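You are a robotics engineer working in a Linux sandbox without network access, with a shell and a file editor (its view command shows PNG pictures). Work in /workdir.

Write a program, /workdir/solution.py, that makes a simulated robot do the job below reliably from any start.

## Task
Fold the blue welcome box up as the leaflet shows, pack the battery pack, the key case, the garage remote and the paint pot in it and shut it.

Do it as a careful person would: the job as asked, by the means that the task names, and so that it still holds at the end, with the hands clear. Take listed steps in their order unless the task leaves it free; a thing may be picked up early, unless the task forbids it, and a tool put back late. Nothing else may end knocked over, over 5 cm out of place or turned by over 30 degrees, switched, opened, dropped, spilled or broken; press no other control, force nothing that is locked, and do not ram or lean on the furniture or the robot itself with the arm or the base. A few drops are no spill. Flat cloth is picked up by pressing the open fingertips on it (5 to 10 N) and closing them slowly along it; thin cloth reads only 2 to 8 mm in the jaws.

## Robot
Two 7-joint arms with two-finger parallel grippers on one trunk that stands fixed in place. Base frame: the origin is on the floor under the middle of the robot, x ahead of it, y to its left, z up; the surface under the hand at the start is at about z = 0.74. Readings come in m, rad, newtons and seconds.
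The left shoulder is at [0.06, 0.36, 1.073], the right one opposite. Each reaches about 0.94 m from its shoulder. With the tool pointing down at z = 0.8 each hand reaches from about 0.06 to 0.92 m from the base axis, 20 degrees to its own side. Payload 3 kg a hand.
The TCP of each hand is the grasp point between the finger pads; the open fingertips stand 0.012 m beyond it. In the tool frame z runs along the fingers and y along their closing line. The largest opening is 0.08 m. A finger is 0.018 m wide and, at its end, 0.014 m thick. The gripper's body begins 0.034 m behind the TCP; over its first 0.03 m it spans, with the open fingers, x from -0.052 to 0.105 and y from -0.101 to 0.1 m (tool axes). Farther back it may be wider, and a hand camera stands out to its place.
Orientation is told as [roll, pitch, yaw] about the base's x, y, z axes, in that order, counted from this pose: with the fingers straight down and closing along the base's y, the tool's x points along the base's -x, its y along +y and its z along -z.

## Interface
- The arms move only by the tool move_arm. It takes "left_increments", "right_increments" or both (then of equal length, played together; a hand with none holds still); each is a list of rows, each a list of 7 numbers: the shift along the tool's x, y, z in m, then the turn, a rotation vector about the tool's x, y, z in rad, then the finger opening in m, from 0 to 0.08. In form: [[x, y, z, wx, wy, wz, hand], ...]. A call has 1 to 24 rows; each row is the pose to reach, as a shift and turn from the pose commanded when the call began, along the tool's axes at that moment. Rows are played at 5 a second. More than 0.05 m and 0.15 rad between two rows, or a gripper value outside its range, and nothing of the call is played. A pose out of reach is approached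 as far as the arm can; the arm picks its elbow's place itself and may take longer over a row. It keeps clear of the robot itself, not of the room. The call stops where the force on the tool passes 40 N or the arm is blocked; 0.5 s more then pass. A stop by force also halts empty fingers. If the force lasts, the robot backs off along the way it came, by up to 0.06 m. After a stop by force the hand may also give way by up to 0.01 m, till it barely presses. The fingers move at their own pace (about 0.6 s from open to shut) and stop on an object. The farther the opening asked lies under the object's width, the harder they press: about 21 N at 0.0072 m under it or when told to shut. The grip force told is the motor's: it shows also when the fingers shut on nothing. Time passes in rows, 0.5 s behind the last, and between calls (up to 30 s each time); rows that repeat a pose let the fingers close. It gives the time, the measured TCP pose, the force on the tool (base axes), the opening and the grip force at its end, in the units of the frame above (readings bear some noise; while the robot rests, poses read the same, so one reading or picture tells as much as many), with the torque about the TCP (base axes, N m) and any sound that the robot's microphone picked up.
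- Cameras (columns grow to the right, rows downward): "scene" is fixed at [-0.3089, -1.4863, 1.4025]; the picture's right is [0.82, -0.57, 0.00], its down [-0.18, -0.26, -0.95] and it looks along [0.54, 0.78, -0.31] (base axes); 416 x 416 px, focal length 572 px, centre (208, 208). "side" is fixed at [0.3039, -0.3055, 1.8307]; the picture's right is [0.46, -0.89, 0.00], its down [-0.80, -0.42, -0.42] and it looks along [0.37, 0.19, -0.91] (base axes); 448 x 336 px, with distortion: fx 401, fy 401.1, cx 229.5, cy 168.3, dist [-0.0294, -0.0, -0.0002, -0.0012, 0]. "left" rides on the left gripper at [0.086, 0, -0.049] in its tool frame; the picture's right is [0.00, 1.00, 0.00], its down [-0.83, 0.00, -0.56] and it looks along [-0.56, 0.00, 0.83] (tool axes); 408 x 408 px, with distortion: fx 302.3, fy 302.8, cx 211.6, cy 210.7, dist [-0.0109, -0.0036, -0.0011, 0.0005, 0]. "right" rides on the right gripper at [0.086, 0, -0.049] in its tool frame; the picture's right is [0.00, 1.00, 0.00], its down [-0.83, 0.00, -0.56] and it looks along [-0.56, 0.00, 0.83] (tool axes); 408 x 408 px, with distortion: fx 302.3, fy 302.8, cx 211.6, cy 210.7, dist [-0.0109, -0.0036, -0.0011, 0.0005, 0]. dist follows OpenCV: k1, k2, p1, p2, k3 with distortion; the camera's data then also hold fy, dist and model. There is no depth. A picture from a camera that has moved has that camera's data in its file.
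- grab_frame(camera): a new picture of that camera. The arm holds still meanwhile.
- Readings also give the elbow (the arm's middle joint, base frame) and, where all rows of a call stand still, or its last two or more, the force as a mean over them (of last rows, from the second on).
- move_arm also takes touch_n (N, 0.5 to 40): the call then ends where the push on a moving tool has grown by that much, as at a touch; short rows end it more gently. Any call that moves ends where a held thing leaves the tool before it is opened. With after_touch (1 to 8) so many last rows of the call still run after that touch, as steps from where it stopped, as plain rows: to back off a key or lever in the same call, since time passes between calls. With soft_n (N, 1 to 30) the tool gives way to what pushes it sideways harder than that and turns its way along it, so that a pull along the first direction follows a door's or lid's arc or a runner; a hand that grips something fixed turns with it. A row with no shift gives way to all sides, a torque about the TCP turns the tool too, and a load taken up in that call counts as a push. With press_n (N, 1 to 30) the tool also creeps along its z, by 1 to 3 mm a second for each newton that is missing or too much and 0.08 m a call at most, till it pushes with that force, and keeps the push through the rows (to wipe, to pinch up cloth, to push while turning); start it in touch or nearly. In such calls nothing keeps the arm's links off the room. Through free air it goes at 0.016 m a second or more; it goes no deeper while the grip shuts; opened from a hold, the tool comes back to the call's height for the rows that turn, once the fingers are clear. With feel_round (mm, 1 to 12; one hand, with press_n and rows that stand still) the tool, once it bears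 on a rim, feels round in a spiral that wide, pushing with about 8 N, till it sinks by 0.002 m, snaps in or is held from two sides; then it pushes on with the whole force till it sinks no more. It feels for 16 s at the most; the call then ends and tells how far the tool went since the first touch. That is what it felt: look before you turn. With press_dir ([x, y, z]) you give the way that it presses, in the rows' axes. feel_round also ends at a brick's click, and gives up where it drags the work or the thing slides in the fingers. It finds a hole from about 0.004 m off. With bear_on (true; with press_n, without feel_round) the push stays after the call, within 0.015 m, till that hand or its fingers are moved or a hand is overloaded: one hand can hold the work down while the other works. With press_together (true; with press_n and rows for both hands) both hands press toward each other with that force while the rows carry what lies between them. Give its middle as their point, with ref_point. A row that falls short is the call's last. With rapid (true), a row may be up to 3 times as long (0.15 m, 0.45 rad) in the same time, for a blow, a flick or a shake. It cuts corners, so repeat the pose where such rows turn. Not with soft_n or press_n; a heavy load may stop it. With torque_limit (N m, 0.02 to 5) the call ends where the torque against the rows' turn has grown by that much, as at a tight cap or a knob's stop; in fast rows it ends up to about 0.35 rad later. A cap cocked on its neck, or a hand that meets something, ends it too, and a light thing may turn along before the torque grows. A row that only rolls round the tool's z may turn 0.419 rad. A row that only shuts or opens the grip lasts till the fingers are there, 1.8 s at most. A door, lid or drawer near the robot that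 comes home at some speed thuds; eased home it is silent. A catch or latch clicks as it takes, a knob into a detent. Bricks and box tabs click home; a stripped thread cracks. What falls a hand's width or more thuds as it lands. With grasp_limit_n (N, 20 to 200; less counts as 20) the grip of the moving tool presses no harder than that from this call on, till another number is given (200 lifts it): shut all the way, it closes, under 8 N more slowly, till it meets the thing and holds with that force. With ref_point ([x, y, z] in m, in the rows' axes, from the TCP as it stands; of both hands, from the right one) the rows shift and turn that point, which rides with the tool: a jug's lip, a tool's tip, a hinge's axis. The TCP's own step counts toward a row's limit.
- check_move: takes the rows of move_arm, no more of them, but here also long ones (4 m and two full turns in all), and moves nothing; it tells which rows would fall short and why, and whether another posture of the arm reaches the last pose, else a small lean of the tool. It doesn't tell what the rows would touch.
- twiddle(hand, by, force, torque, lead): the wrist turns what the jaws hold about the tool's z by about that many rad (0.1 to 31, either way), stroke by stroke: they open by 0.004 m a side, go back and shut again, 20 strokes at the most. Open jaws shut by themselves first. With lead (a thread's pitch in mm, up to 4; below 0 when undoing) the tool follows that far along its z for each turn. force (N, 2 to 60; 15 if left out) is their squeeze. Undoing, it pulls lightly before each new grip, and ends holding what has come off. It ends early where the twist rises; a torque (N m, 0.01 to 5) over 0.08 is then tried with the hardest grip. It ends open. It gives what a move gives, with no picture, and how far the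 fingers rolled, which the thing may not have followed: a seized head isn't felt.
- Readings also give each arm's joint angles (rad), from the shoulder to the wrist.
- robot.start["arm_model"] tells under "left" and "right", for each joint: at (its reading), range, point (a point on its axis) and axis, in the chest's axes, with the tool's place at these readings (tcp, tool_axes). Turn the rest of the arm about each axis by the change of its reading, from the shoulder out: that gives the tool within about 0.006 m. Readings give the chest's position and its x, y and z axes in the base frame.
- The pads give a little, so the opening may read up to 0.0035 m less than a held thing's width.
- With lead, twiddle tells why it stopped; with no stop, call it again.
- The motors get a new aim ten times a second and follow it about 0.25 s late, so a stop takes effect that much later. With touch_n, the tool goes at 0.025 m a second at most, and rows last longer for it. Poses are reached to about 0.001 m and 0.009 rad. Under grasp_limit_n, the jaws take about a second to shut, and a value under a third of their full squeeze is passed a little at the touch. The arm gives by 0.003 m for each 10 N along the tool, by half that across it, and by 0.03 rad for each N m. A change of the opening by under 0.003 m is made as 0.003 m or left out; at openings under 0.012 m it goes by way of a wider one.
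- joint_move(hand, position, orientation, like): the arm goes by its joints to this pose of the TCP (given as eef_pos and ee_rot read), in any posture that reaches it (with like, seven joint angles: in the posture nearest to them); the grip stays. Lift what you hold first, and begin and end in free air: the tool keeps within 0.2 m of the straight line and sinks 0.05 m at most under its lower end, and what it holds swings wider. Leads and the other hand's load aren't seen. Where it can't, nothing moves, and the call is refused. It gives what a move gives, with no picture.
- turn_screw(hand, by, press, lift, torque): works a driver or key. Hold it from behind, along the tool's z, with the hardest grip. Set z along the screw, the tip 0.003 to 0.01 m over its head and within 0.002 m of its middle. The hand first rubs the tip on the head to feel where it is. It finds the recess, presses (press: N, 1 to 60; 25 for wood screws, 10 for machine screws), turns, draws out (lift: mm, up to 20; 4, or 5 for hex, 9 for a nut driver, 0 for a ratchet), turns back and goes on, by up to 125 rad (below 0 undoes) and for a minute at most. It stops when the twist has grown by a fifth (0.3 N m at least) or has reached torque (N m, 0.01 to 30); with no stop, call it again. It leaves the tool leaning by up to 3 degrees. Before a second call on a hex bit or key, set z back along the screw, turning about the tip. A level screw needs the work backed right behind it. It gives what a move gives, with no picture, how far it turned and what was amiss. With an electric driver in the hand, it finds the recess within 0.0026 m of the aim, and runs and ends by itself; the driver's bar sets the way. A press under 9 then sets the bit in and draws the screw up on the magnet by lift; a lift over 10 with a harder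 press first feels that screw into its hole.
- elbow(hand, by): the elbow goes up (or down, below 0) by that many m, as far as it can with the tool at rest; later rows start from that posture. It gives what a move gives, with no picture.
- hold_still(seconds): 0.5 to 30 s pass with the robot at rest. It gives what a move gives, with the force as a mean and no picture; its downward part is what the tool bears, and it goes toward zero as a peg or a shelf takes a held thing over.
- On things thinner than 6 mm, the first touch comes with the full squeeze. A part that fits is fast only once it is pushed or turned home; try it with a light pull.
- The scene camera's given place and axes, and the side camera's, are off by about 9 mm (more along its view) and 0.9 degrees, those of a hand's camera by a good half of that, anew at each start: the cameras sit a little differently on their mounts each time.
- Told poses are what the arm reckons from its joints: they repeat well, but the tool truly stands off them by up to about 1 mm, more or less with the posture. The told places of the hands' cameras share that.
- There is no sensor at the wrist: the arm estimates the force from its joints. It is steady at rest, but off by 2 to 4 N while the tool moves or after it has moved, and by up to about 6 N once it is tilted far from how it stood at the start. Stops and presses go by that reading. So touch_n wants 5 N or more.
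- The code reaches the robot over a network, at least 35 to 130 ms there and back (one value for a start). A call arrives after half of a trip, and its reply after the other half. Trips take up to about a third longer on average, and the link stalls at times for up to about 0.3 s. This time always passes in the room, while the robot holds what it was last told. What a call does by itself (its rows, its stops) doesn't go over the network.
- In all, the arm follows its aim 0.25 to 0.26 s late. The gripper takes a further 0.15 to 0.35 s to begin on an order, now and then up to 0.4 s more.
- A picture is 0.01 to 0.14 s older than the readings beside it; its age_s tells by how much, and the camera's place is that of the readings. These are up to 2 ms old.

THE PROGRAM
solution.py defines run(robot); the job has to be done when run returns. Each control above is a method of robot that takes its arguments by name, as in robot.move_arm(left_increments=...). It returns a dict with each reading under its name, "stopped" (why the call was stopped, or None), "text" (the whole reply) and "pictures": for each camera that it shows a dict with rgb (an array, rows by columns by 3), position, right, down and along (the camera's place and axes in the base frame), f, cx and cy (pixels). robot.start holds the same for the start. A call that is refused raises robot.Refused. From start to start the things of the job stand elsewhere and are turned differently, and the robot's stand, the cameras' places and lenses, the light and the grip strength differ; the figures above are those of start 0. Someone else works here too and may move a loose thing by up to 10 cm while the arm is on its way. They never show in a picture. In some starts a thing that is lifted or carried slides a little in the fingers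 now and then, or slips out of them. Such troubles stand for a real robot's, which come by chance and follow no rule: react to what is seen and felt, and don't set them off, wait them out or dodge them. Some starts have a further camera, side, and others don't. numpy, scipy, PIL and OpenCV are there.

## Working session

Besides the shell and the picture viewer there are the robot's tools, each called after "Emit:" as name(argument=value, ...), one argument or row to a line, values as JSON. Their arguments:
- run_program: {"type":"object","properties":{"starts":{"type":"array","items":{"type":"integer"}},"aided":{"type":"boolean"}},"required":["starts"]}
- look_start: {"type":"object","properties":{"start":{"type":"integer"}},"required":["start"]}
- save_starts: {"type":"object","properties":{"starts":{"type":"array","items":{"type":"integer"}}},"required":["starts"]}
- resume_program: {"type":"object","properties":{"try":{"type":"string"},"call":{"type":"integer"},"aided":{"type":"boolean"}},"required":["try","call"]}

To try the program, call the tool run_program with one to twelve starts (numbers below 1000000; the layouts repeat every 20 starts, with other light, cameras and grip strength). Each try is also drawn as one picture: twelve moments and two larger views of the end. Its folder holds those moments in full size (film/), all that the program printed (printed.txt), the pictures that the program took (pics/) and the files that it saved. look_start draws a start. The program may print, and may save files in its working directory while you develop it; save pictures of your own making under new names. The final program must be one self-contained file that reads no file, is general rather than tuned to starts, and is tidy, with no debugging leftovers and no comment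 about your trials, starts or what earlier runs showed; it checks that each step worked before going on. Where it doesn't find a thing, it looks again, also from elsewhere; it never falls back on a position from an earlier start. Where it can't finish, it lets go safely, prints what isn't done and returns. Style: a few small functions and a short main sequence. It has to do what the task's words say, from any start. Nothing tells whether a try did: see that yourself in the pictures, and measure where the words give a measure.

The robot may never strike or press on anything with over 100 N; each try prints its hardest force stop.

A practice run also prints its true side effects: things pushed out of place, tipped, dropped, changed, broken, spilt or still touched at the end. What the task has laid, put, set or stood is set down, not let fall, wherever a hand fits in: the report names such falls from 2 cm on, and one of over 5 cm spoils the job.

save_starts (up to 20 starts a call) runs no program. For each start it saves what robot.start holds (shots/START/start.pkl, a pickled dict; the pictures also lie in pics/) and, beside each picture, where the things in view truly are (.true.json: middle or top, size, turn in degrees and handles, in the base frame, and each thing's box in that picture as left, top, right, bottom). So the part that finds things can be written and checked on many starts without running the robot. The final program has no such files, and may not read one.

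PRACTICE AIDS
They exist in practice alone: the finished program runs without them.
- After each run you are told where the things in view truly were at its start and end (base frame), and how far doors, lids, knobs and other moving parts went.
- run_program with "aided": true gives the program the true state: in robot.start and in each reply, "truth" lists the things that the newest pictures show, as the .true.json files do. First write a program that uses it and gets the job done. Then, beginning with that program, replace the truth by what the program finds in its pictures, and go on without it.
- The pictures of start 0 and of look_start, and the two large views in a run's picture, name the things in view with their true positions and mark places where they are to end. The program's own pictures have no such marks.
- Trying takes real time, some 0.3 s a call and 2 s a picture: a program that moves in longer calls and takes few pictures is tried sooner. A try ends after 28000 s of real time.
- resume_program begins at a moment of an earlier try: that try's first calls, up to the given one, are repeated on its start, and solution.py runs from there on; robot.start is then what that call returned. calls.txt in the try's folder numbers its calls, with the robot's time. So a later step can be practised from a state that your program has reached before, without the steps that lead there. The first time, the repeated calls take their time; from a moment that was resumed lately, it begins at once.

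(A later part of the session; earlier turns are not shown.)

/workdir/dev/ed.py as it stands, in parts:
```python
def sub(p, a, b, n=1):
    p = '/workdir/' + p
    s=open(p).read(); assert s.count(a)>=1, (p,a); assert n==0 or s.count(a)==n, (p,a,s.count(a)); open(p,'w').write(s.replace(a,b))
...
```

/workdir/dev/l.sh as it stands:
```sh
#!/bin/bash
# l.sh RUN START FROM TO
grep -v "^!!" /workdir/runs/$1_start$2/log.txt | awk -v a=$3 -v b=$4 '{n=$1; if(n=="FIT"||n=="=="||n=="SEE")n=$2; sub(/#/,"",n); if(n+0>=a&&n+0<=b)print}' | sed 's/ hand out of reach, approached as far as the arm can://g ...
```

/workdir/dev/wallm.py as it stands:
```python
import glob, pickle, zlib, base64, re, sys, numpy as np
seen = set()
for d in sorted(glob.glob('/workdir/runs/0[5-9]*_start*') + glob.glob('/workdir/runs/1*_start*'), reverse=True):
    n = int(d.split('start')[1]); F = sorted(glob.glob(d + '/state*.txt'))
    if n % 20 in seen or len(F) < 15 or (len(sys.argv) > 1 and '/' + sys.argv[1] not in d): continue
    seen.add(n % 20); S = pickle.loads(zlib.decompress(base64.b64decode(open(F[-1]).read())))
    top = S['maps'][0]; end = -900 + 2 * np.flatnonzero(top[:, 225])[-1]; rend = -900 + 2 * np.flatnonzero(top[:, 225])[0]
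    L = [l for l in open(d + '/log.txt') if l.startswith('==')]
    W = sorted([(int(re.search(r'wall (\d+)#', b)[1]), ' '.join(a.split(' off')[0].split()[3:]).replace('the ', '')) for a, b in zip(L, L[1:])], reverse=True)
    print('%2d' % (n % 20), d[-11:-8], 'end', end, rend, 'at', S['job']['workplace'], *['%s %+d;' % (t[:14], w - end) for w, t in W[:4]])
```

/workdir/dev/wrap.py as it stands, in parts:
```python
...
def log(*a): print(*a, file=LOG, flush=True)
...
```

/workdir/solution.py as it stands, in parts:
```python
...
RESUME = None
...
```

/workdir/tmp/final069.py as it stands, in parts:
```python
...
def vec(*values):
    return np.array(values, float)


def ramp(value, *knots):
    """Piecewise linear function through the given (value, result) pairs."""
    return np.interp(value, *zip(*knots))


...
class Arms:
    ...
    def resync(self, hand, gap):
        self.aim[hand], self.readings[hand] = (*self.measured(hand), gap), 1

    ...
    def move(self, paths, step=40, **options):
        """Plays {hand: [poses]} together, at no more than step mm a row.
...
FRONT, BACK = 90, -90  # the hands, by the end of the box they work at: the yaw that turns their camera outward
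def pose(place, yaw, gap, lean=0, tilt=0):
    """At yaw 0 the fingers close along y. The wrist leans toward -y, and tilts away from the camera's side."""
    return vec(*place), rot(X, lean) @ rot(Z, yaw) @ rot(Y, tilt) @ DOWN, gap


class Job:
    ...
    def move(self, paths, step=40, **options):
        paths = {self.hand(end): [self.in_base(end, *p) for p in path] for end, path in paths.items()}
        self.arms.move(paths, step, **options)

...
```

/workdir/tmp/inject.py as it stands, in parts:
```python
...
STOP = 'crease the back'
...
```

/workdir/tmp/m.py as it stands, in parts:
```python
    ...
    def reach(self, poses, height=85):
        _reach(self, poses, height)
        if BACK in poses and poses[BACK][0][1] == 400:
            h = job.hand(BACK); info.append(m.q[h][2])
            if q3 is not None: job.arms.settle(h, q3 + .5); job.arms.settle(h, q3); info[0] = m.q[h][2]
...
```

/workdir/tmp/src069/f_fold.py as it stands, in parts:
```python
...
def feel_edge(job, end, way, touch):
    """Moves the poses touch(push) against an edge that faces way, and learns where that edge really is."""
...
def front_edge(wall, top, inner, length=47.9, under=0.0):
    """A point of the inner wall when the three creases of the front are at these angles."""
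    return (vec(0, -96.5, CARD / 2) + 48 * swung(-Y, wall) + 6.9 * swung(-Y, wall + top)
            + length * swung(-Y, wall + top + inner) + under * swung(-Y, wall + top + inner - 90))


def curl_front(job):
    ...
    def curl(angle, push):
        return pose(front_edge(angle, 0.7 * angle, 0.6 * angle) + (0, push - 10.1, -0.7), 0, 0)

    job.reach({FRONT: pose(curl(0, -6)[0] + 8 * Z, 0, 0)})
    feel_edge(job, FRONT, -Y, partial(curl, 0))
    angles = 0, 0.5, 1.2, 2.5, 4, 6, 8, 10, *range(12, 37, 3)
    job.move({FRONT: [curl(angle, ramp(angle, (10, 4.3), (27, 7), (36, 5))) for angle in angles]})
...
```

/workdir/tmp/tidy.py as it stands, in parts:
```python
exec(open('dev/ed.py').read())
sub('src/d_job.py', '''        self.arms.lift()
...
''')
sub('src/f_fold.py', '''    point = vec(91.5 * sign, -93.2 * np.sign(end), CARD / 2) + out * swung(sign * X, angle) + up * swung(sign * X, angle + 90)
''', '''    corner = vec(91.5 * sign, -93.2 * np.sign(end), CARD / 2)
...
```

Emit:
run_program(
  starts=[42,40,46,49],
  aided=true,
)

```text
start 42: the program ran to its end; ended at 816 s after 526 calls; force stops 0; side effects: none; picture: runs/071_start42/film.png
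truly, at the start (base frame, m): blue welcome box middle [0.536, -0.156, 0.741], turned 19.0 degrees; battery pack middle [0.406, 0.264, 0.748], turned -141.0 degrees; blue welcome box inside top [0.535, -0.155, 0.743], turned 19.0 degrees; key case middle [0.595, -0.515, 0.749], turned -62.0 degrees; garage remote middle [0.467, -0.418, 0.748], turned -132.0 degrees; paint pot middle [0.5, 0.294, 0.75], turned 164.0 degrees; blue welcome box left front ear middle [0.467, -0.31, 0.741], turned to -0.0 degrees (shut 90.0, open 0.0); blue welcome box front wall middle [0.576, -0.27, 0.741], turned to -0.0 degrees (shut 90.0, open 0.0); blue welcome box wall top middle [0.585, -0.296, 0.741], turned to -0.0 degrees (shut 90.0, open 0.0); blue welcome box left side middle [0.427, -0.194, 0.741], turned to 0.0 degrees (shut 90.0, open 0.0); blue welcome box inner wall middle [0.594, -0.321, 0.741], turned to 0.0 degrees (shut 90.0, open 0.0); blue welcome box lid middle [0.458, 0.067, 0.741], turned to 0.0 degrees (shut 90.0, open 0.0); blue welcome box right lid wing middle [0.557, 0.105, 0.741], turned to 0.0 degrees (shut 90.0, open 0.0); blue welcome box back wall middle [0.496, -0.042, 0.741], turned to -0.0 degrees (shut 90.0, open 0.0); blue welcome box left lid wing middle [0.357, 0.035, 0.741], turned to 0.0 degrees (shut 90.0, open 0.0); blue welcome box right back ear middle [0.605, -0.005, 0.741], turned to 0.0 degrees (shut 90.0, open 0.0)
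truly, at the end (base frame, m): blue welcome box middle [0.499, -0.065, 0.741], turned 1.0 degrees; battery pack middle [0.467, -0.023, 0.751], turned -89.0 degrees; blue welcome box inside top [0.499, -0.064, 0.743], turned 1.0 degrees; key case middle [0.535, -0.102, 0.752], turned -90.0 degrees; garage remote middle [0.538, -0.021, 0.751], turned -179.0 degrees; paint pot middle [0.462, -0.102, 0.753], turned 165.0 degrees; blue welcome box wall top middle [0.5, -0.159, 0.79], turned to 87.8 degrees (shut 90.0, open 0.0); blue welcome box front wall middle [0.5, -0.162, 0.766], turned to 89.4 degrees (shut 90.0, open 0.0); blue welcome box inner wall middle [0.5, -0.155, 0.766], turned to 91.3 degrees (shut 90.0, open 0.0); blue welcome box lid flap middle [0.5, -0.151, 0.768], turned to 86.4 degrees (shut 90.0, open 0.0); blue welcome box right front ear middle [0.563, -0.158, 0.766], turned to 89.6 degrees (shut 90.0, open 0.0); blue welcome box left front ear middle [0.437, -0.16, 0.766], turned to 89.6 degrees (shut 90.0, open 0.0); blue welcome box lid middle [0.499, -0.058, 0.788], turned to 93.3 degrees (shut 90.0, open 0.0); blue welcome box right lid wing middle [0.586, -0.06, 0.769], turned to 91.0 degrees (shut 90.0, open 0.0); blue welcome box left lid wing middle [0.412, -0.062, 0.769], turned to 90.3 degrees (shut 90.0, open 0.0); blue welcome box right side middle [0.591, -0.064, 0.766], turned to 89.3 degrees (shut 90.0, open 0.0)
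truly, parts that move: blue welcome box left front ear turns from 90 (shut) to 0 (open) degrees: -0 at the start, -0 to 169.1 on the way, 89.6 at the end; blue welcome box front wall turns from 90 (shut) to 0 (open) degrees: -0 at the start, -0.1 to 90.5 on the way, 89.4 at the end; blue welcome box wall top turns from 90 (shut) to 0 (open) degrees: -0 at the start, -0 to 96.4 on the way, 87.8 at the end; blue welcome box left side turns from 90 (shut) to 0 (open) degrees: 0 at the start, -0.1 to 92 on the way, 89 at the end; blue welcome box inner wall turns from 90 (shut) to 0 (open) degrees: 0 at the start, 0 to 110.1 on the way, 91.3 at the end; blue welcome box lid turns from 90 (shut) to 0 (open) degrees: 0 at the start, -2.3 to 93.3 on the way, 93.3 at the end; blue welcome box right lid wing turns from 90 (shut) to 0 (open) degrees: 0 at the start, 0 to 172 on the way, 91 at the end; blue welcome box back wall turns from 90 (shut) to 0 (open) degrees: -0 at the start, -0.2 to 90.5 on the way, 87.4 at the end
Could not pack the garage remote: the garage remote is not between the fingers.
The box is folded, packed and shut.

start 40: the program ran to its end; ended at 717 s after 463 calls; force stops 0; side effects: none; picture: runs/071_start40/film.png
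truly, at the start (base frame, m): blue welcome box middle [0.582, -0.035, 0.741], turned -34.0 degrees; battery pack middle [0.596, 0.365, 0.748], turned 143.0 degrees; blue welcome box inside top [0.583, -0.034, 0.743], turned -34.0 degrees; key case middle [0.591, -0.37, 0.749], turned -52.0 degrees; garage remote middle [0.625, -0.56, 0.748], turned -139.0 degrees; paint pot middle [0.756, 0.363, 0.75], turned -164.0 degrees; blue welcome box inner wall middle [0.485, -0.181, 0.741], turned to 0.0 degrees (shut 90.0, open 0.0); blue welcome box wall top middle [0.5, -0.158, 0.741], turned to -0.0 degrees (shut 90.0, open 0.0); blue welcome box right front ear middle [0.611, -0.201, 0.741], turned to -0.0 degrees (shut 90.0, open 0.0); blue welcome box front wall middle [0.515, -0.135, 0.741], turned to -0.0 degrees (shut 90.0, open 0.0); blue welcome box left lid wing middle [0.627, 0.223, 0.741], turned to 0.0 degrees (shut 90.0, open 0.0); blue welcome box left back ear middle [0.553, 0.129, 0.741], turned to 0.0 degrees (shut 90.0, open 0.0); blue welcome box left front ear middle [0.418, -0.073, 0.741], turned to -0.0 degrees (shut 90.0, open 0.0); blue welcome box lid middle [0.713, 0.162, 0.741], turned to 0.0 degrees (shut 90.0, open 0.0); blue welcome box right side middle [0.679, -0.099, 0.741], turned to 0.0 degrees (shut 90.0, open 0.0); blue welcome box back wall middle [0.649, 0.066, 0.741], turned to -0.0 degrees (shut 90.0, open 0.0)
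truly, at the end (base frame, m): blue welcome box middle [0.529, -0.105, 0.741], turned 1.0 degrees; battery pack middle [0.499, -0.064, 0.751], turned 90.0 degrees; blue welcome box inside top [0.529, -0.103, 0.743], turned 1.0 degrees; key case middle [0.564, -0.14, 0.752], turned -90.0 degrees; garage remote middle [0.567, -0.06, 0.751], turned -180.0 degrees; paint pot middle [0.493, -0.141, 0.753], turned -163.0 degrees; blue welcome box wall top middle [0.53, -0.198, 0.79], turned to 87.6 degrees (shut 90.0, open 0.0); blue welcome box front wall middle [0.53, -0.201, 0.766], turned to 89.4 degrees (shut 90.0, open 0.0); blue welcome box inner wall middle [0.53, -0.194, 0.766], turned to 91.5 degrees (shut 90.0, open 0.0); blue welcome box lid flap middle [0.53, -0.19, 0.768], turned to 86.4 degrees (shut 90.0, open 0.0); blue welcome box right front ear middle [0.592, -0.197, 0.766], turned to 89.6 degrees (shut 90.0, open 0.0); blue welcome box left front ear middle [0.467, -0.199, 0.766], turned to 89.6 degrees (shut 90.0, open 0.0); blue welcome box lid middle [0.529, -0.097, 0.788], turned to 93.3 degrees (shut 90.0, open 0.0); blue welcome box right lid wing middle [0.616, -0.1, 0.769], turned to 90.9 degrees (shut 90.0, open 0.0); blue welcome box left lid wing middle [0.442, -0.101, 0.769], turned to 90.4 degrees (shut 90.0, open 0.0); blue welcome box right side middle [0.621, -0.104, 0.766], turned to 89.3 degrees (shut 90.0, open 0.0)
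truly, parts that move: blue welcome box inner wall turns from 90 (shut) to 0 (open) degrees: 0 at the start, 0 to 110.6 on the way, 91.5 at the end; blue welcome box wall top turns from 90 (shut) to 0 (open) degrees: -0 at the start, -0 to 93.2 on the way, 87.6 at the end; blue welcome box right front ear turns from 90 (shut) to 0 (open) degrees: -0 at the start, -0 to 169.3 on the way, 89.6 at the end; blue welcome box front wall turns from 90 (shut) to 0 (open) degrees: -0 at the start, -0.1 to 90.5 on the way, 89.4 at the end; blue welcome box left lid wing turns from 90 (shut) to 0 (open) degrees: 0 at the start, 0 to 171 on the way, 90.4 at the end; blue welcome box left back ear turns from 90 (shut) to 0 (open) degrees: 0 at the start, 0 to 169 on the way, 89.5 at the end; blue welcome box left front ear turns from 90 (shut) to 0 (open) degrees: -0 at the start, -0 to 169.2 on the way, 89.6 at the end; blue welcome box lid turns from 90 (shut) to 0 (open) degrees: 0 at the start, -0.6 to 93.3 on the way, 93.3 at the end
The box is folded, packed and shut.

start 46: the program ran to its end; ended at 876 s after 532 calls; force stops 1, the hardest at 40 N; side effects: none; picture: runs/071_start46/film.png
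truly, at the start (base frame, m): blue welcome box middle [0.458, -0.094, 0.741], turned 27.0 degrees; battery pack middle [0.428, 0.443, 0.748], turned -8.0 degrees; blue welcome box inside top [0.457, -0.092, 0.743], turned 27.0 degrees; key case middle [0.488, -0.431, 0.749], turned 6.0 degrees; garage remote middle [0.609, -0.318, 0.748], turned -60.0 degrees; paint pot middle [0.328, 0.512, 0.75], turned 177.0 degrees; blue welcome box front wall middle [0.513, -0.202, 0.741], turned to -0.0 degrees (shut 90.0, open 0.0); blue welcome box wall top middle [0.525, -0.226, 0.741], turned to -0.0 degrees (shut 90.0, open 0.0); blue welcome box inner wall middle [0.537, -0.25, 0.741], turned to 0.0 degrees (shut 90.0, open 0.0); blue welcome box left front ear middle [0.41, -0.255, 0.741], turned to -0.0 degrees (shut 90.0, open 0.0); blue welcome box right front ear middle [0.616, -0.151, 0.741], turned to -0.0 degrees (shut 90.0, open 0.0); blue welcome box left side middle [0.355, -0.146, 0.741], turned to 0.0 degrees (shut 90.0, open 0.0); blue welcome box right side middle [0.561, -0.041, 0.741], turned to 0.0 degrees (shut 90.0, open 0.0); leaflet middle [0.745, 0.077, 0.873], turned -81.0 degrees; blue welcome box back wall middle [0.403, 0.014, 0.741], turned to -0.0 degrees (shut 90.0, open 0.0); blue welcome box left back ear middle [0.3, -0.039, 0.741], turned to 0.0 degrees (shut 90.0, open 0.0)
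truly, at the end (base frame, m): blue welcome box middle [0.411, 0.006, 0.741], turned -2.0 degrees; battery pack middle [0.383, 0.051, 0.751], turned -92.0 degrees; blue welcome box inside top [0.411, 0.008, 0.743], turned -2.0 degrees; paint pot middle [0.375, -0.026, 0.753], turned 173.0 degrees; blue welcome box wall top middle [0.407, -0.087, 0.79], turned to 88.5 degrees (shut 90.0, open 0.0); blue welcome box front wall middle [0.406, -0.09, 0.766], turned to 89.4 degrees (shut 90.0, open 0.0); blue welcome box inner wall middle [0.407, -0.083, 0.766], turned to 90.6 degrees (shut 90.0, open 0.0); blue welcome box lid flap middle [0.407, -0.079, 0.768], turned to 88.1 degrees (shut 90.0, open 0.0); blue welcome box left front ear middle [0.344, -0.084, 0.766], turned to 89.6 degrees (shut 90.0, open 0.0); blue welcome box right front ear middle [0.469, -0.09, 0.766], turned to 89.6 degrees (shut 90.0, open 0.0); blue welcome box lid middle [0.411, 0.012, 0.788], turned to 91.8 degrees (shut 90.0, open 0.0); blue welcome box left lid wing middle [0.324, 0.013, 0.77], turned to 91.4 degrees (shut 90.0, open 0.0); blue welcome box right lid wing middle [0.497, 0.005, 0.77], turned to 91.5 degrees (shut 90.0, open 0.0); blue welcome box left side middle [0.319, 0.01, 0.766], turned to 89.2 degrees (shut 90.0, open 0.0); blue welcome box right side middle [0.502, 0.002, 0.766], turned to 89.2 degrees (shut 90.0, open 0.0); blue welcome box back wall middle [0.415, 0.103, 0.766], turned to 88.8 degrees (shut 90.0, open 0.0)
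truly, parts that move: blue welcome box front wall turns from 90 (shut) to 0 (open) degrees: -0 at the start, -0.2 to 97.4 on the way, 89.4 at the end; blue welcome box wall top turns from 90 (shut) to 0 (open) degrees: -0 at the start, -0 to 98 on the way, 88.5 at the end; blue welcome box inner wall turns from 90 (shut) to 0 (open) degrees: 0 at the start, -1.6 to 109.2 on the way, 90.6 at the end; blue welcome box left front ear turns from 90 (shut) to 0 (open) degrees: -0 at the start, -0 to 169.4 on the way, 89.6 at the end; blue welcome box right front ear turns from 90 (shut) to 0 (open) degrees: -0 at the start, -0 to 168.2 on the way, 89.6 at the end; blue welcome box left side turns from 90 (shut) to 0 (open) degrees: 0 at the start, -0.1 to 92 on the way, 89.2 at the end; blue welcome box right side turns from 90 (shut) to 0 (open) degrees: 0 at the start, -0.1 to 92 on the way, 89.2 at the end; blue welcome box back wall turns from 90 (shut) to 0 (open) degrees: -0 at the start, -0.2 to 90.5 on the way, 88.8 at the end
Could not fold the walls: the inner wall does not go down.
The box is folded, packed and shut.

start 49: the program ran to its end; ended at 725 s after 463 calls; force stops 0; side effects: none; picture: runs/071_start49/film.png
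truly, at the start (base frame, m): blue welcome box middle [0.466, 0.065, 0.741], turned -25.0 degrees; battery pack middle [0.426, 0.471, 0.748], turned -173.0 degrees; blue welcome box inside top [0.466, 0.067, 0.743], turned -25.0 degrees; key case middle [0.642, -0.305, 0.749], turned 54.0 degrees; garage remote middle [0.715, -0.151, 0.748], turned 21.0 degrees; paint pot middle [0.521, 0.499, 0.75], turned -73.0 degrees; blue welcome box right front ear middle [0.52, -0.094, 0.741], turned to -0.0 degrees (shut 90.0, open 0.0); blue welcome box inner wall middle [0.393, -0.094, 0.741], turned to 0.0 degrees (shut 90.0, open 0.0); blue welcome box wall top middle [0.404, -0.07, 0.741], turned to -0.0 degrees (shut 90.0, open 0.0); blue welcome box front wall middle [0.415, -0.045, 0.741], turned to -0.0 degrees (shut 90.0, open 0.0); blue welcome box right side middle [0.571, 0.017, 0.741], turned to 0.0 degrees (shut 90.0, open 0.0); blue welcome box left lid wing middle [0.469, 0.327, 0.741], turned to 0.0 degrees (shut 90.0, open 0.0); blue welcome box lid middle [0.564, 0.28, 0.741], turned to 0.0 degrees (shut 90.0, open 0.0); blue welcome box left back ear middle [0.41, 0.222, 0.741], turned to 0.0 degrees (shut 90.0, open 0.0); blue welcome box back wall middle [0.516, 0.175, 0.741], turned to -0.0 degrees (shut 90.0, open 0.0); blue welcome box lid flap middle [0.61, 0.381, 0.741], turned to 0.0 degrees (shut 90.0, open 0.0)
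truly, at the end (base frame, m): blue welcome box middle [0.438, 0.056, 0.741], turned -10.0 degrees; battery pack middle [0.414, 0.101, 0.751], turned -99.0 degrees; blue welcome box inside top [0.438, 0.057, 0.743], turned -10.0 degrees; garage remote middle [0.485, 0.09, 0.751], turned -9.0 degrees; blue welcome box wall top middle [0.422, -0.037, 0.79], turned to 87.3 degrees (shut 90.0, open 0.0); blue welcome box front wall middle [0.422, -0.04, 0.766], turned to 89.4 degrees (shut 90.0, open 0.0); blue welcome box inner wall middle [0.423, -0.033, 0.766], turned to 91.8 degrees (shut 90.0, open 0.0); blue welcome box lid flap middle [0.424, -0.028, 0.768], turned to 86.4 degrees (shut 90.0, open 0.0); blue welcome box right front ear middle [0.484, -0.047, 0.766], turned to 89.6 degrees (shut 90.0, open 0.0); blue welcome box left front ear middle [0.361, -0.026, 0.766], turned to 89.6 degrees (shut 90.0, open 0.0); blue welcome box lid middle [0.439, 0.063, 0.788], turned to 93.3 degrees (shut 90.0, open 0.0); blue welcome box right lid wing middle [0.524, 0.045, 0.769], turned to 90.7 degrees (shut 90.0, open 0.0); blue welcome box right side middle [0.528, 0.04, 0.766], turned to 89.3 degrees (shut 90.0, open 0.0); blue welcome box left lid wing middle [0.353, 0.074, 0.769], turned to 90.5 degrees (shut 90.0, open 0.0); blue welcome box left side middle [0.347, 0.071, 0.766], turned to 89.3 degrees (shut 90.0, open 0.0); blue welcome box back wall middle [0.454, 0.152, 0.766], turned to 87.4 degrees (shut 90.0, open 0.0)
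truly, parts that move: blue welcome box right front ear turns from 90 (shut) to 0 (open) degrees: -0 at the start, -0.1 to 169.2 on the way, 89.6 at the end; blue welcome box inner wall turns from 90 (shut) to 0 (open) degrees: 0 at the start, 0 to 110.5 on the way, 91.8 at the end; blue welcome box wall top turns from 90 (shut) to 0 (open) degrees: -0 at the start, -0 to 87.6 on the way, 87.3 at the end; blue welcome box front wall turns from 90 (shut) to 0 (open) degrees: -0 at the start, -0.1 to 90.5 on the way, 89.4 at the end; blue welcome box right side turns from 90 (shut) to 0 (open) degrees: 0 at the start, 0 to 91.9 on the way, 89.3 at the end; blue welcome box left lid wing turns from 90 (shut) to 0 (open) degrees: 0 at the start, 0 to 171.8 on the way, 90.5 at the end; blue welcome box lid turns from 90 (shut) to 0 (open) degrees: 0 at the start, -2.3 to 93.3 on the way, 93.3 at the end; blue welcome box left back ear turns from 90 (shut) to 0 (open) degrees: 0 at the start, 0 to 168.4 on the way, 89.5 at the end
The box is folded, packed and shut.
```

```bash
cd /workdir; python dev/wallm.py 071; n=$(grep '^!!.*does not go down' runs/071_start46/log.txt | head -1 | awk '{print $2}' | tr -d '#'); dev/l.sh 071 46 $((n-24)) $((n)) | grep -v feel_edge | sed 's/the force on the tool changed by.*/touch/'
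```

```text
 9 071 end 678 -514 at [440.  60.  -9.] shut lid -46; pack battery p -77; make room -78; pack paint pot -132;
 6 071 end 606 -614 at [410.   0.  -3.] shut lid -21; pack paint pot -49; crease wings -84; pack battery p -99;
 2 071 end 508 -706 at [500. -60.   0.] shut lid +23; pack paint pot +10; find blank +9; make room -4;
 0 071 end 506 -708 at [ 530. -100.    0.] pack paint pot +8; pack battery p -8; make room -9; fold near back -9;
  #175 curl_front R[-0,-214,35 d0.4,1.0,-0.6 F-0,2,-2 g0] @412.5,6.1,-2.6
 FIT #179 True 413.0,6.3,-2.6 err 0.5,0.3,-0.1 166/169 fw=2 wt=5(8) ls=82(82) rs=82(83)
  #180 hover R[-0,-212,85 d0.1,0.5,0.5 F1,3,-0 g0] rbe=99
  #181 reach R[-0,-212,9 d-0.2,0.4,-0.1 F1,1,0 g0] ls=83
  #185 curl_front R[-0,-148,82 d-0.3,-0.1,-0.1 F-1,-1,1 g0] fw=48 iw=10 rbe=100 rs=83 wt=27 @412.5,6.9,-2.6
  #186 curl_front R[-0,-216,35 d0.3,0.4,0.0 F1,2,1 g0] fw=20 iw=1 lbe=100 wt=12
 FIT #190 True 412.9,7.0,-2.7 err 0.4,-0.1,-0.1 163/167 fw=21(20) wt=13(12) ls=83(84) rs=83(83)
  #191 hover R[-0,-234,85 d-0.7,0.5,0.1 F-0,1,1 g32] rbe=101
  #192 reach R[-0,-234,14 d-0.2,-0.1,0.6 F2,2,0 g32] ls=84
  #193 roll_front R[-0,-119,76 d-0.1,0.3,1.1 F1,-1,2 g32] fw=87 iw=7 lbe=101 wt=23
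  #194 roll_front R[-0,-88,55 d-0.3,-1.3,0.9 F1,-4,5 g31] fw=92 iw=10 lfe=116 rfe=115 wt=71
  #195 roll_front R[1,-87,57 d0.0,0.0,0.0 F-0,-1,8 g32] ls=83 rbe=96 wt=69 @413.0,8.7,-2.4 stopped in row 5 (right hand): touch
  #196 roll_front R[-0,-90,55 d-0.5,1.2,1.0 F0,2,9 g32] fw=92 iw=15 lfe=105 ls=84 rbe=95 rfe=106 rs=84 wt=67
  #197 roll_front R[-1,-88,55 d0.0,0.0,0.0 F1,2,3 g32] iw=23 wt=62 stopped in row 5 (right hand): touch
  #198 roll_front R[-0,-86,55 d-0.6,1.4,2.7 F-3,4,12 g33] fw=97 iw=17 lfe=135 ls=71 rbe=84 rfe=134 rs=72 wt=55
  #199 roll_front R[-0,-80,58 d0.0,0.0,0.0 F2,3,6 g32] lfe=137 rfe=136 @413.2,12.5,-2.3 stopped in row 5 (right hand): touch
```

```bash
cd /workdir && cat > dev/rolls.py <<'EOF'
import glob, re, sys
for d in sorted(glob.glob('/workdir/runs/*_start*')):
    if int(d.split('/')[-1][:3]) < int(sys.argv[1]) or not glob.glob(d + '/log.txt'): continue
    S, out = {}, []
    for l in open(d + '/log.txt'):
        if not l.startswith('  #'): continue
        S.update({k: int(v) for k, v in re.findall(r' (\w+)=(-?\d+)', l)}); w = l.split()[1]
        m = re.search(r'R\[(\S+) d(\S+) F(\S+) ', l)
        tri = '%d/%d/%d' % (S.get('fw', 0), S.get('wt', 0), S.get('iw', 0))
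        if w == 'curl_front' and int(m[1].split(',')[2]) > 60: out.append('c' + tri)
        if w == 'roll_front': out.append('%s e%d F%s%s' % (tri, max(S.get('lfe', 0), S.get('rfe', 0)), m[3].split(',', 1)[1], '!' if 'stopped' in l else ''))
    if out: print(d[-11:].replace('start', ''), ' | '.join(out[:5]))
EOF
python dev/rolls.py 60; grep "END\|crease the back\|make room" runs/071_start42/log.txt | sed 's/off.*before//'; dev/l.sh 071 42 502 509 | cut -c1-110
```

```text
060_26 c39/35/14 | 64/55/12 e90 F-5,4 | 85/76/12 e90 F-2,6 | 88/96/54 e90 F3,6
060_29 c39/35/14 | 64/56/12 e90 F-3,4 | 85/76/12 e90 F-1,3 | 88/93/57 e90 F4,7
060_31 c40/33/14 | 71/46/12 e87 F-2,5 | 90/67/12 e94 F0,4 | 88/92/55 e90 F2,6
060_32 c40/34/13 | 63/56/12 e87 F-0,5 | 84/77/12 e89 F-1,3 | 88/77/76 e89 F4,5
060_33 c38/37/14 | 66/54/11 e89 F-3,2 | 86/74/12 e90 F-1,4 | 88/78/73 e90 F2,6
060_37 c39/34/14 | 64/56/12 e90 F-2,4 | 84/77/12 e90 F0,4 | 88/77/76 e90 F3,7
062_34 c39/34/14 | 63/57/13 e87 F-1,3 | 84/78/11 e89 F1,2 | 88/86/67 e89 F4,4
062_35 c2/8/-2 | c51/23/8 | 87/22/7 e90 F-3,4 | 91/66/15 e94 F-6,5 | 88/80/66 e89 F3,5
062_36 c40/32/14 | 67/52/12 e89 F-2,4 | 88/72/12 e92 F-1,4 | 88/97/51 e90 F2,5
062_37 c3/8/-2 | c50/24/8 | 85/22/7 e90 F-1,4 | 91/69/12 e95 F-4,6 | 88/84/66 e89 F4,4
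062_38 c39/34/14 | 63/58/12 e90 F-3,4 | 83/78/12 e90 F0,5 | 88/78/73 e90 F2,9
062_39 c0/8/-2 | c47/26/10 | 85/23/7 e90 F-2,5 | 91/69/12 e95 F-5,4 | 91/98/49 e92 F3,5
064_38 c40/32/14 | 79/32/11 e88 F-1,8 | 91/66/14 e94 F-5,7 | 88/80/69 e89 F2,6 | 56/47/36 e90 F-0,2
071_40 c41/32/14 | 66/53/12 e87 F-2,4 | 87/74/12 e91 F-1,4 | 88/93/58 e90 F4,6
071_42 c39/35/13 | 67/52/12 e88 F-5,4 | 86/74/12 e91 F-3,4 | 88/96/51 e91 F2,5
071_46 c0/8/-2 | c48/27/10 | 87/23/7 e89 F-1,2 | 92/71/10 e116 F-4,5 | 92/69/10 e116 F-1,8!
071_49 c39/35/13 | 64/56/12 e90 F-1,3 | 86/75/12 e91 F0,4 | 88/85/66 e90 F4,5
== #17 t20 make room : gap 238#7 wall 517#1 j6 0.60,0.65
== #484 t748 crease the back wall : gap 106#483 wall 518#478 j6 0.27,0.63
== END #526 t816 | before: gap 84#517 wall 531#507 j6 0.14,0.16
== #502 t775 shut the lid off 0.0,-0.3,0.0 0.1,-1.6,-0.2 | before: gap 308#498 wall 447#502 j6 0.62,0.36
  #507 swing_lid L[-0,350,17 d0.2,0.1,0.3 F2,-0,1 g14] l=-2 lf=60 @499.5,-61.5,0.3
  #509 swing_lid L[-0,47,143 d-0.4,0.3,-0.5 F3,2,-0 g70] R[0,-107,36 d0.5,0.1,0.3 F0,-0,0 g80] bw=90 l=34 lf=5
```

```bash
cd /workdir && for r in 062_start35 062_start37 062_start39 071_start46; do echo $r $(grep " curl_front" runs/$r/log.txt | head -4 | awk '{print $1, $3, $4, $5}' | sed -n '1p;3p') $(grep "^== .*fold the walls" runs/$r/log.txt | cut -d'|' -f1); done; dev/l.sh 071 46 170 184 | grep feel | cut -c1-90
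```

```text
062_start35 #241 R[-0,-150,83 d-0.2,0.4,0.4 F1,0,3 #254 R[-0,-148,83 d-0.0,0.4,-0.7 F-0,-3,-1 == #190 t284 fold the walls off -0.0,-1.0,0.2 -0.5,0.9,-0.0
062_start37 #202 R[-0,-152,82 d-0.2,-0.4,0.1 F-0,1,-0 #214 R[-0,-150,82 d-0.1,-0.6,-0.3 F1,-1,0 == #150 t222 fold the walls off -0.1,-2.0,0.1 -0.1,-0.4,-0.1
062_start39 #185 R[0,-151,83 d-0.1,-0.1,-0.1 F-0,-0,-2 #197 R[0,-150,83 d-0.6,-0.6,0.3 F0,-3,-1 == #135 t213 fold the walls off 0.0,0.3,-0.2 0.2,0.7,0.2
071_start46 #174 R[-0,-146,82 d-0.2,0.9,0.1 F-0,1,-1 #185 R[-0,-148,82 d-0.3,-0.1,-0.1 F-1,-1,1 == #120 t196 fold the walls off -0.0,-0.4,0.3 -0.4,0.0,-0.1
  #170 feel_edge R[-0,-208,1 d0.3,0.4,-0.2 F1,1,-0 g0] lbe=97 ls=82 rbe=97 rs=82 @412.6,5.
  #171 feel_edge R[-0,-206,1 d0.1,-0.2,-0.2 F2,-3,-1 g0]
  #172 feel_edge R[-0,-205,1 d0.1,-1.2,-0.2 F2,-7,-1 g0]
  #173 feel_edge R[-0,-203,1 d0.1,-2.2,-0.3 F2,-9,-1 g0]
  #182 feel_edge R[-0,-212,1 d-0.0,-0.2,0.5 F-1,0,1 g0] lbe=99
  #183 feel_edge R[-0,-210,1 d-0.3,-0.5,0.2 F-1,-2,-0 g0]
  #184 feel_edge R[-0,-204,1 d-0.4,-4.0,0.1 F0,-11,1 g0]
```

```bash
cd /workdir && cat > tmp/r.py <<'EOF'
import glob, re, sys
for d in sorted(glob.glob('/workdir/runs/*_start*')):
    if int(d.split('/')[-1][:3]) < int(sys.argv[1]) or not glob.glob(d + '/log.txt'): continue
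    S, out, hold, prev = {}, [], '', ''
    for l in open(d + '/log.txt'):
        if not l.startswith('  #'): continue
        S.update({k: int(v) for k, v in re.findall(r' (\w+)=(-?\d+)', l)}); w = l.split()[1]
        if '@' in l: at = l.split('@')[1].split()[0]
        if w == 'bear' and 'L[' in l: hold = re.search(r'L\[.*?\]', l)[0]
        if w == 'roll_front' and prev != w: print(d[-11:].replace('start', ''), at, hold, 's', S.get('ls'), S.get('rs'), 'be', S.get('lbe'), S.get('rbe'))
        prev = w
EOF
python tmp/r.py 60
```

```text
060_26 437.1,-19.8,5.4 L[-2,88,-6 d2.8,-1.4,9.1 F3,-2,22 g14] s 91 87 be 90 89
060_29 443.3,60.7,-8.9 L[-2,86,-5 d2.2,-0.6,8.4 F-0,1,24 g14] s 90 87 be 89 89
060_31 533.9,-0.3,-0.1 L[-3,88,-7 d2.3,-1.2,9.3 F-0,3,23 g14] s 87 86 be 89 89
060_32 522.3,-40.8,0.3 L[-3,88,-6 d2.8,-2.1,9.0 F-1,3,24 g14] s 87 86 be 90 89
060_33 521.5,-40.7,0.2 L[-4,86,-8 d3.2,-1.6,10.9 F1,3,24 g14] s 86 86 be 89 88
060_37 505.5,-40.5,-3.5 L[-3,87,-7 d2.3,-0.9,9.8 F-1,2,24 g14] s 86 86 be 90 86
062_34 462.8,-38.8,5.9 L[-2,88,-7 d2.0,-2.2,9.6 F-1,2,25 g14] s 89 87 be 90 88
062_35 533.4,98.6,-0.3 L[-3,86,-6 d2.2,-0.4,9.1 F0,2,24 g14] s 88 86 be 89 90
062_36 524.7,38.2,-0.6 L[-3,87,-7 d2.9,-1.1,9.3 F-3,0,24 g15] s 91 87 be 89 89
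062_37 504.7,-42.4,-3.5 L[-3,86,-7 d2.5,-1.5,9.8 F-2,2,23 g14] s 87 86 be 90 90
062_38 533.5,-37.8,0.2 L[-4,89,-7 d2.7,-1.8,9.9 F-2,3,23 g14] s 86 86 be 90 88
062_39 521.2,20.0,-5.8 L[-4,88,-7 d2.5,-1.6,9.7 F-1,2,24 g14] s 92 86 be 90 90
064_38 531.6,-40.0,0.4 L[-4,89,-8 d3.4,-3.0,11.2 F3,-1,22 g14] s 87 86 be 90 89
064_38 531.5,-47.2,-0.2 L[-4,89,-8 d3.8,-2.2,11.1 F2,2,22 g14] s 92 86 be 90 90
071_40 533.1,-98.6,0.4 L[-4,89,-9 d3.2,-2.7,11.8 F1,2,23 g14] s 88 86 be 90 88
071_42 504.3,-60.6,0.1 L[-3,87,-7 d2.2,-1.9,9.7 F1,2,22 g14] s 90 86 be 90 88
071_46 412.5,6.9,-2.6 L[-3,87,-6 d2.0,-1.2,9.5 F-1,3,26 g14] s 84 83 be 101 101
071_46 414.2,36.3,-2.4 L[-2,87,-5 d1.5,-1.3,8.1 F2,1,26 g15] s 91 86 be 86 82
071_49 444.0,62.0,-9.5 L[-3,87,-5 d1.5,-0.6,8.0 F-4,2,23 g14] s 86 86 be 89 89
```

```bash
cd /workdir && dev/l.sh 071 46 146 169 | grep -v "hover\|lift" | cut -c1-150; echo; grep -A14 "join_sides" runs/071_start49/log.txt | grep "join\|raise_s\|bear\|FIT" | cut -c1-130
```

```text
 FIT #147 True 412.8,0.0,-2.3 err 1.2,-0.2,-0.2 226/231 ls=47(48) rs=92(92)
  #150 join_sides L[-0,93,38 d-1.6,-1.3,8.1 F-8,1,28 g80] ls=84
  #154 raise_sides R[-0,-93,41 d0.3,1.1,6.2 F-4,-1,20 g79] ls=90
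  #155 raise_sides R[-0,-93,41 d0.8,1.4,5.1 F-3,1,15 g72] rs=91
  #159 bear L[-2,87,-5 d1.7,-0.9,8.3 F0,2,20 g14]
  #160 bear L[-3,87,-6 d2.0,-1.2,9.5 F-1,3,26 g14]
 FIT #164 True 413.1,0.3,-2.7 err 0.5,0.1,-0.1 170/171 ls=88(88) rs=87(87)
  #167 feel_edge R[-0,-215,1 d-0.0,0.4,0.0 F1,1,0 g0]
  #168 feel_edge R[-0,-213,1 d0.6,-0.1,0.3 F1,-0,0 g0]

  #176 join_sides L[0,93,38 d-0.3,-0.4,7.8 F-9,-0,25 g80] ls=84
  #180 raise_sides R[0,-93,40 d0.5,1.8,6.5 F-4,2,17 g79] lfe=88 ls=90 rfe=91
  #181 raise_sides R[0,-93,40 d0.7,1.7,5.0 F-1,-0,12 g72] rs=92
  #185 bear L[-3,87,-5 d1.5,-0.6,8.0 F-4,2,23 g14]
 FIT #189 True 444.1,61.7,-9.3 err 0.4,0.8,-0.0 169/170 ls=86(86) lfe=88(88) lbe=89(90) rs=86(86) rfe=88(90) rbe=90(90)
 FIT #200 True 444.0,61.6,-9.3 err 0.0,-0.1,0.1 164/168 fw=14(14) wt=15(14) ls=87(87) lfe=88(88) lbe=89(90) rs=86(86) rfe=87 rbe=9
```

```bash
cd /workdir && grep -h "#16[5-9] \|#170 " runs/071_start46/log.txt | cut -c1-330; sed -n '167,171p' runs/071_start46/calls.txt; grep -h "passed its limit" runs/0[5-7]*/log.txt | grep -v '^!!' | awk '{print $2}' | sort | uniq -c
```

```text
  #167 feel_edge R[-0,-215,1 d-0.0,0.4,0.0 F1,1,0 g0]
  #168 feel_edge R[-0,-213,1 d0.6,-0.1,0.3 F1,-0,0 g0]
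  #170 feel_edge R[-0,-208,1 d0.3,0.4,-0.2 F1,1,-0 g0] lbe=97 ls=82 rbe=97 rs=82 @412.6,5.2,-2.5 stopped in row 3 (right hand): the force on the tool passed its limit at 40 N (the readings are from after the stop); the commanded pose is now the me
167 271.5 s move_arm
168 272.4 s move_arm
169 273.6 s move_arm
170 275.7 s move_arm
171 276.6 s move_arm
     16 _run
     11 bear
      2 carry
      3 crack_wings
      2 feel_edge
      1 fold_over
      1 latch_front
      1 press
      7 push_side
      1 raise_sides
      5 reach
```

```bash
cd /workdir && grep -B2 -A1 " feel_edge .*passed its limit" runs/0[4-6]*/log.txt | sed 's/runs.//; s/.log.txt//' | cut -c1-170; grep -h "passed its limit" runs/06*/log.txt | grep -v '^!!' | cut -c1-130; python - <<'EOF'
L=[l.split() for l in open('/workdir/runs/069_start49/calls.txt') if l[0].isdigit()]
print(' '.join('%s:%.1f%s'%(b[0],float(b[1])-float(a[1]),'' if b[3]=='move_arm' else b[3][0]) for a,b in zip(L[176:222],L[177:223])))
EOF
```

```text
060_start31-  #45 bear R[-117,-131,-0 d0.6,0.3,3.5 F0,0,10 g0]
060_start31-!! #49 stopped in row 2 (right hand): the force on the tool passed its limit at 40 N (the readings are from after the stop) 0.05,0.53,0.30,2.41,-0.14,0.17,-1.
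060_start31:  #49 feel_edge R[-112,-168,1 d0.0,0.0,0.0 F-1,1,-0 g6] stopped in row 2 (right hand): the force on the tool passed its limit at 40 N (the readings are from a
060_start31-  #50 let_go R[-112,-168,1 d0.1,0.1,-0.2 F-2,1,-1 g46] @561.3,24.2,8.1
  #157 raise_sides R[-0,-94,49 d0.0,0.0,0.0 F2,-2,5 g78] lbe=90 ls=88 rs=89 stopped in row 1 (right hand): the force on the tool p
  #49 feel_edge R[-112,-168,1 d0.0,0.0,0.0 F-1,1,-0 g6] stopped in row 2 (right hand): the force on the tool passed its limit at 4
  #239 crack_wings R[0,-95,17 d0.0,0.0,0.0 F1,1,-0 g9] iw=101 rlw=3 stopped in row 1 (left hand): the force on the tool passed its
  #202 bear R[-3,-95,-4 d3.7,1.4,9.5 F-0,-1,26 g9] iw=99 wt=81 @462.2,-39.8,5.8 heard: click, click stopped in row 10 (right hand)
178:1.0 179:1.2 180:1.2 181:3.9 182:2.0 183:1.1 184:3.0 185:0.8 186:0.1g 187:3.3 188:1.4 189:1.5 190:0.8 191:1.2 192:3.9 193:2.0 194:1.1 195:3.0 196:0.7 197:0.1g 198:3.3 199:1.2 200:4.0 201:2.0 202:1.7 203:2.0 204:1.7 205:2.0 206:1.8 207:1.6 208:3.2 209:0.0g 210:0.1g 211:2.2 212:0.0g 213:0.1g 214:6.4 215:1.5 216:1.2j 217:0.1g 218:0.1g 219:4.4 220:1.4 221:1.5 222:0.8 223:1.5
```

```bash
cd /workdir && rm -rf tmp/src071 && cp -r src tmp/src071 && cat > tmp/e.py <<'EOF'
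exec(open('dev/ed.py').read())
sub('src/f_fold.py', '''        return pose(front_edge(angle, 0.7 * angle, 0.6 * angle) + (0, push - 10.1, -0.7), 0, 0)

    job.reach({FRONT: pose(curl(0, -6)[0] + 8 * Z, 0, 0)})
    feel_edge(job, FRONT, -Y, partial(curl, 0))
''', '''        under = ramp(angle, (12, 0.7), (30, 8 if raised else 0.7))
        return pose(front_edge(angle, 0.7 * angle, 0.6 * angle) + (0, push - 10.1, -under), 0, 0)

    raised = job.box.angles["wall top"] > 2  # such an edge meets the finger well above its tip
    job.reach({FRONT: pose(curl(0, -6)[0] + 8 * Z, 0, 0)})
    if raised:
        job.move({FRONT: [curl(0, -6), curl(0, 4.3)]}, 2)
    else:
        feel_edge(job, FRONT, -Y, partial(curl, 0))
''')
EOF
python tmp/e.py; cat > tmp/mk2.py <<'EOF'
import re
C = {}
for r in '062_start35 062_start37 062_start39 071_start46'.split():
    L = open(f'/workdir/runs/{r}/log.txt').read().split('\n'); i = next(k for k, l in enumerate(L) if ' curl_front' in l)
    fit = next(l for l in L[i:] if 'FIT' in l).split(); call = int(fit[1][1:]); st = int(re.search(r'#(\d+)', next(l for l in L if 'fold the walls' in l))[1])
    clock = next(float(l.split()[1]) for l in open(f'/workdir/runs/{r}/calls.txt') if l.split()[0] == str(call))
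    C[clock] = open(f'/workdir/runs/{r}/state{st:03d}.txt').read(), eval(fit[3]), float(L[i].split(',')[1]) + 149.8, call; print(r, call, clock, C[clock][1:], [w for w in fit if w.startswith('wt')])
open('/workdir/tmp/inject.py', 'w').write(f'''
CASES = {C!r}
_run2, _raise = run, raise_sides
def run(robot):
    global RESUME, STOP, CASE
    CASE = CASES[min(CASES, key=lambda t: abs(t - robot.start['clock']))]; RESUME, STOP = CASE[0], 'crease the wings'; _run2(robot)
def raise_sides(job):
    globals()['raise_sides'] = _raise; CALLS[0] = CASE[3]
    job.arms.resync('left', 14); job.arms.resync('right', 80); job.box.place = vec(*CASE[1]); job.offsets['right'][1] = CASE[2]
    job.box.angles.update({{'near side': 87, 'far side': 87, 'wall top': 7, 'front wall': 2}})
''')
EOF
python tmp/mk2.py && ./build.sh '' '' tmp/inject.py
```

```text
062_start35 246 373.8 ((532.8, 98.4, -0.2), -0.19999999999998863, 246) ['wt=12(8)']
062_start37 207 309.4 ((505.1, -42.1, -3.6), -2.1999999999999886, 207) ['wt=13(8)']
062_start39 190 299.5 ((521.6, 20.4, -5.9), -1.1999999999999886, 190) ['wt=9(8)']
071_start46 179 289.8 ((413.0, 6.3, -2.6), 3.8000000000000114, 179) ['wt=5(8)']
```

Emit:
resume_program(
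  try="062_start39",
  call=190,
  aided=true,
)

```text
start 39: the program ran to its end; ended at 369 s after 36 calls; force stops 0; side effects: none; picture: runs/072_start39/film.png
truly, at the start (base frame, m): blue welcome box middle [0.491, 0.019, 0.741], turned -15.0 degrees; battery pack middle [0.43, 0.463, 0.748], turned 180.0 degrees; blue welcome box inside top [0.492, 0.021, 0.743], turned -15.0 degrees; key case middle [0.446, -0.291, 0.749], turned 157.0 degrees; garage remote middle [0.768, -0.311, 0.748], turned -168.0 degrees; paint pot middle [0.491, 0.548, 0.75], turned -8.0 degrees; blue welcome box lid flap middle [0.583, 0.354, 0.741], turned to 0.0 degrees (shut 90.0, open 0.0); blue welcome box right front ear middle [0.57, -0.13, 0.741], turned to -0.0 degrees (shut 90.0, open 0.0); blue welcome box front wall middle [0.459, -0.097, 0.741], turned to -0.0 degrees (shut 90.0, open 0.0); blue welcome box wall top middle [0.452, -0.124, 0.741], turned to -0.0 degrees (shut 90.0, open 0.0); blue welcome box lid middle [0.554, 0.247, 0.741], turned to 0.0 degrees (shut 90.0, open 0.0); blue welcome box inner wall middle [0.445, -0.15, 0.741], turned to 0.0 degrees (shut 90.0, open 0.0); blue welcome box left lid wing middle [0.453, 0.278, 0.741], turned to 0.0 degrees (shut 90.0, open 0.0); blue welcome box right side middle [0.603, -0.012, 0.741], turned to 0.0 degrees (shut 90.0, open 0.0); blue welcome box right lid wing middle [0.657, 0.222, 0.741], turned to 0.0 degrees (shut 90.0, open 0.0); blue welcome box left front ear middle [0.347, -0.068, 0.741], turned to -0.0 degrees (shut 90.0, open 0.0)
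truly, at the end (base frame, m): blue welcome box middle [0.52, 0.019, 0.741], turned -6.0 degrees; battery pack middle [0.43, 0.463, 0.748], turned 180.0 degrees; blue welcome box inside top [0.52, 0.021, 0.743], turned -6.0 degrees; key case middle [0.442, -0.39, 0.749], turned 90.0 degrees; garage remote middle [0.768, -0.311, 0.748], turned -168.0 degrees; paint pot middle [0.491, 0.548, 0.75], turned -8.0 degrees; blue welcome box wall top middle [0.51, -0.074, 0.79], turned to 86.5 degrees (shut 90.0, open 0.0); blue welcome box front wall middle [0.51, -0.077, 0.766], turned to 89.4 degrees (shut 90.0, open 0.0); blue welcome box inner wall middle [0.51, -0.07, 0.766], turned to 92.6 degrees (shut 90.0, open 0.0); blue welcome box lid flap middle [0.557, 0.364, 0.741], turned to 0.0 degrees (shut 90.0, open 0.0); blue welcome box right front ear middle [0.572, -0.081, 0.766], turned to 89.7 degrees (shut 90.0, open 0.0); blue welcome box left front ear middle [0.448, -0.067, 0.766], turned to 89.7 degrees (shut 90.0, open 0.0); blue welcome box lid middle [0.545, 0.254, 0.742], turned to -0.1 degrees (shut 90.0, open 0.0); blue welcome box left lid wing middle [0.44, 0.268, 0.742], turned to 0.1 degrees (shut 90.0, open 0.0); blue welcome box right lid wing middle [0.651, 0.246, 0.742], turned to 0.2 degrees (shut 90.0, open 0.0); blue welcome box right side middle [0.611, 0.009, 0.766], turned to 89.0 degrees (shut 90.0, open 0.0)
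truly, parts that move: blue welcome box lid flap turns from 90 (shut) to 0 (open) degrees: 0 at the start, 0 to 0 on the way, 0 at the end; blue welcome box right front ear turns from 90 (shut) to 0 (open) degrees: -0 at the start, -0 to 168.9 on the way, 89.7 at the end; blue welcome box front wall turns from 90 (shut) to 0 (open) degrees: -0 at the start, -0.2 to 90 on the way, 89.4 at the end; blue welcome box wall top turns from 90 (shut) to 0 (open) degrees: -0 at the start, -0 to 93 on the way, 86.5 at the end; blue welcome box lid turns from 90 (shut) to 0 (open) degrees: 0 at the start, -0.3 to 0.3 on the way, -0.1 at the end; blue welcome box inner wall turns from 90 (shut) to 0 (open) degrees: 0 at the start, -1.6 to 111.2 on the way, 92.6 at the end; blue welcome box left lid wing turns from 90 (shut) to 0 (open) degrees: 0 at the start, 0 to 0.1 on the way, 0.1 at the end; blue welcome box right side turns from 90 (shut) to 0 (open) degrees: 0 at the start, 0 to 92 on the way, 89 at the end
Not done: crease the wings, press the tabs home, slide the box aside, fold the flap, fold the near wing, fold the far wing, slide the box back, pack the battery pack, pack the key case, pack the garage remote, pack the paint pot, crease the back wall, shut the lid
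```

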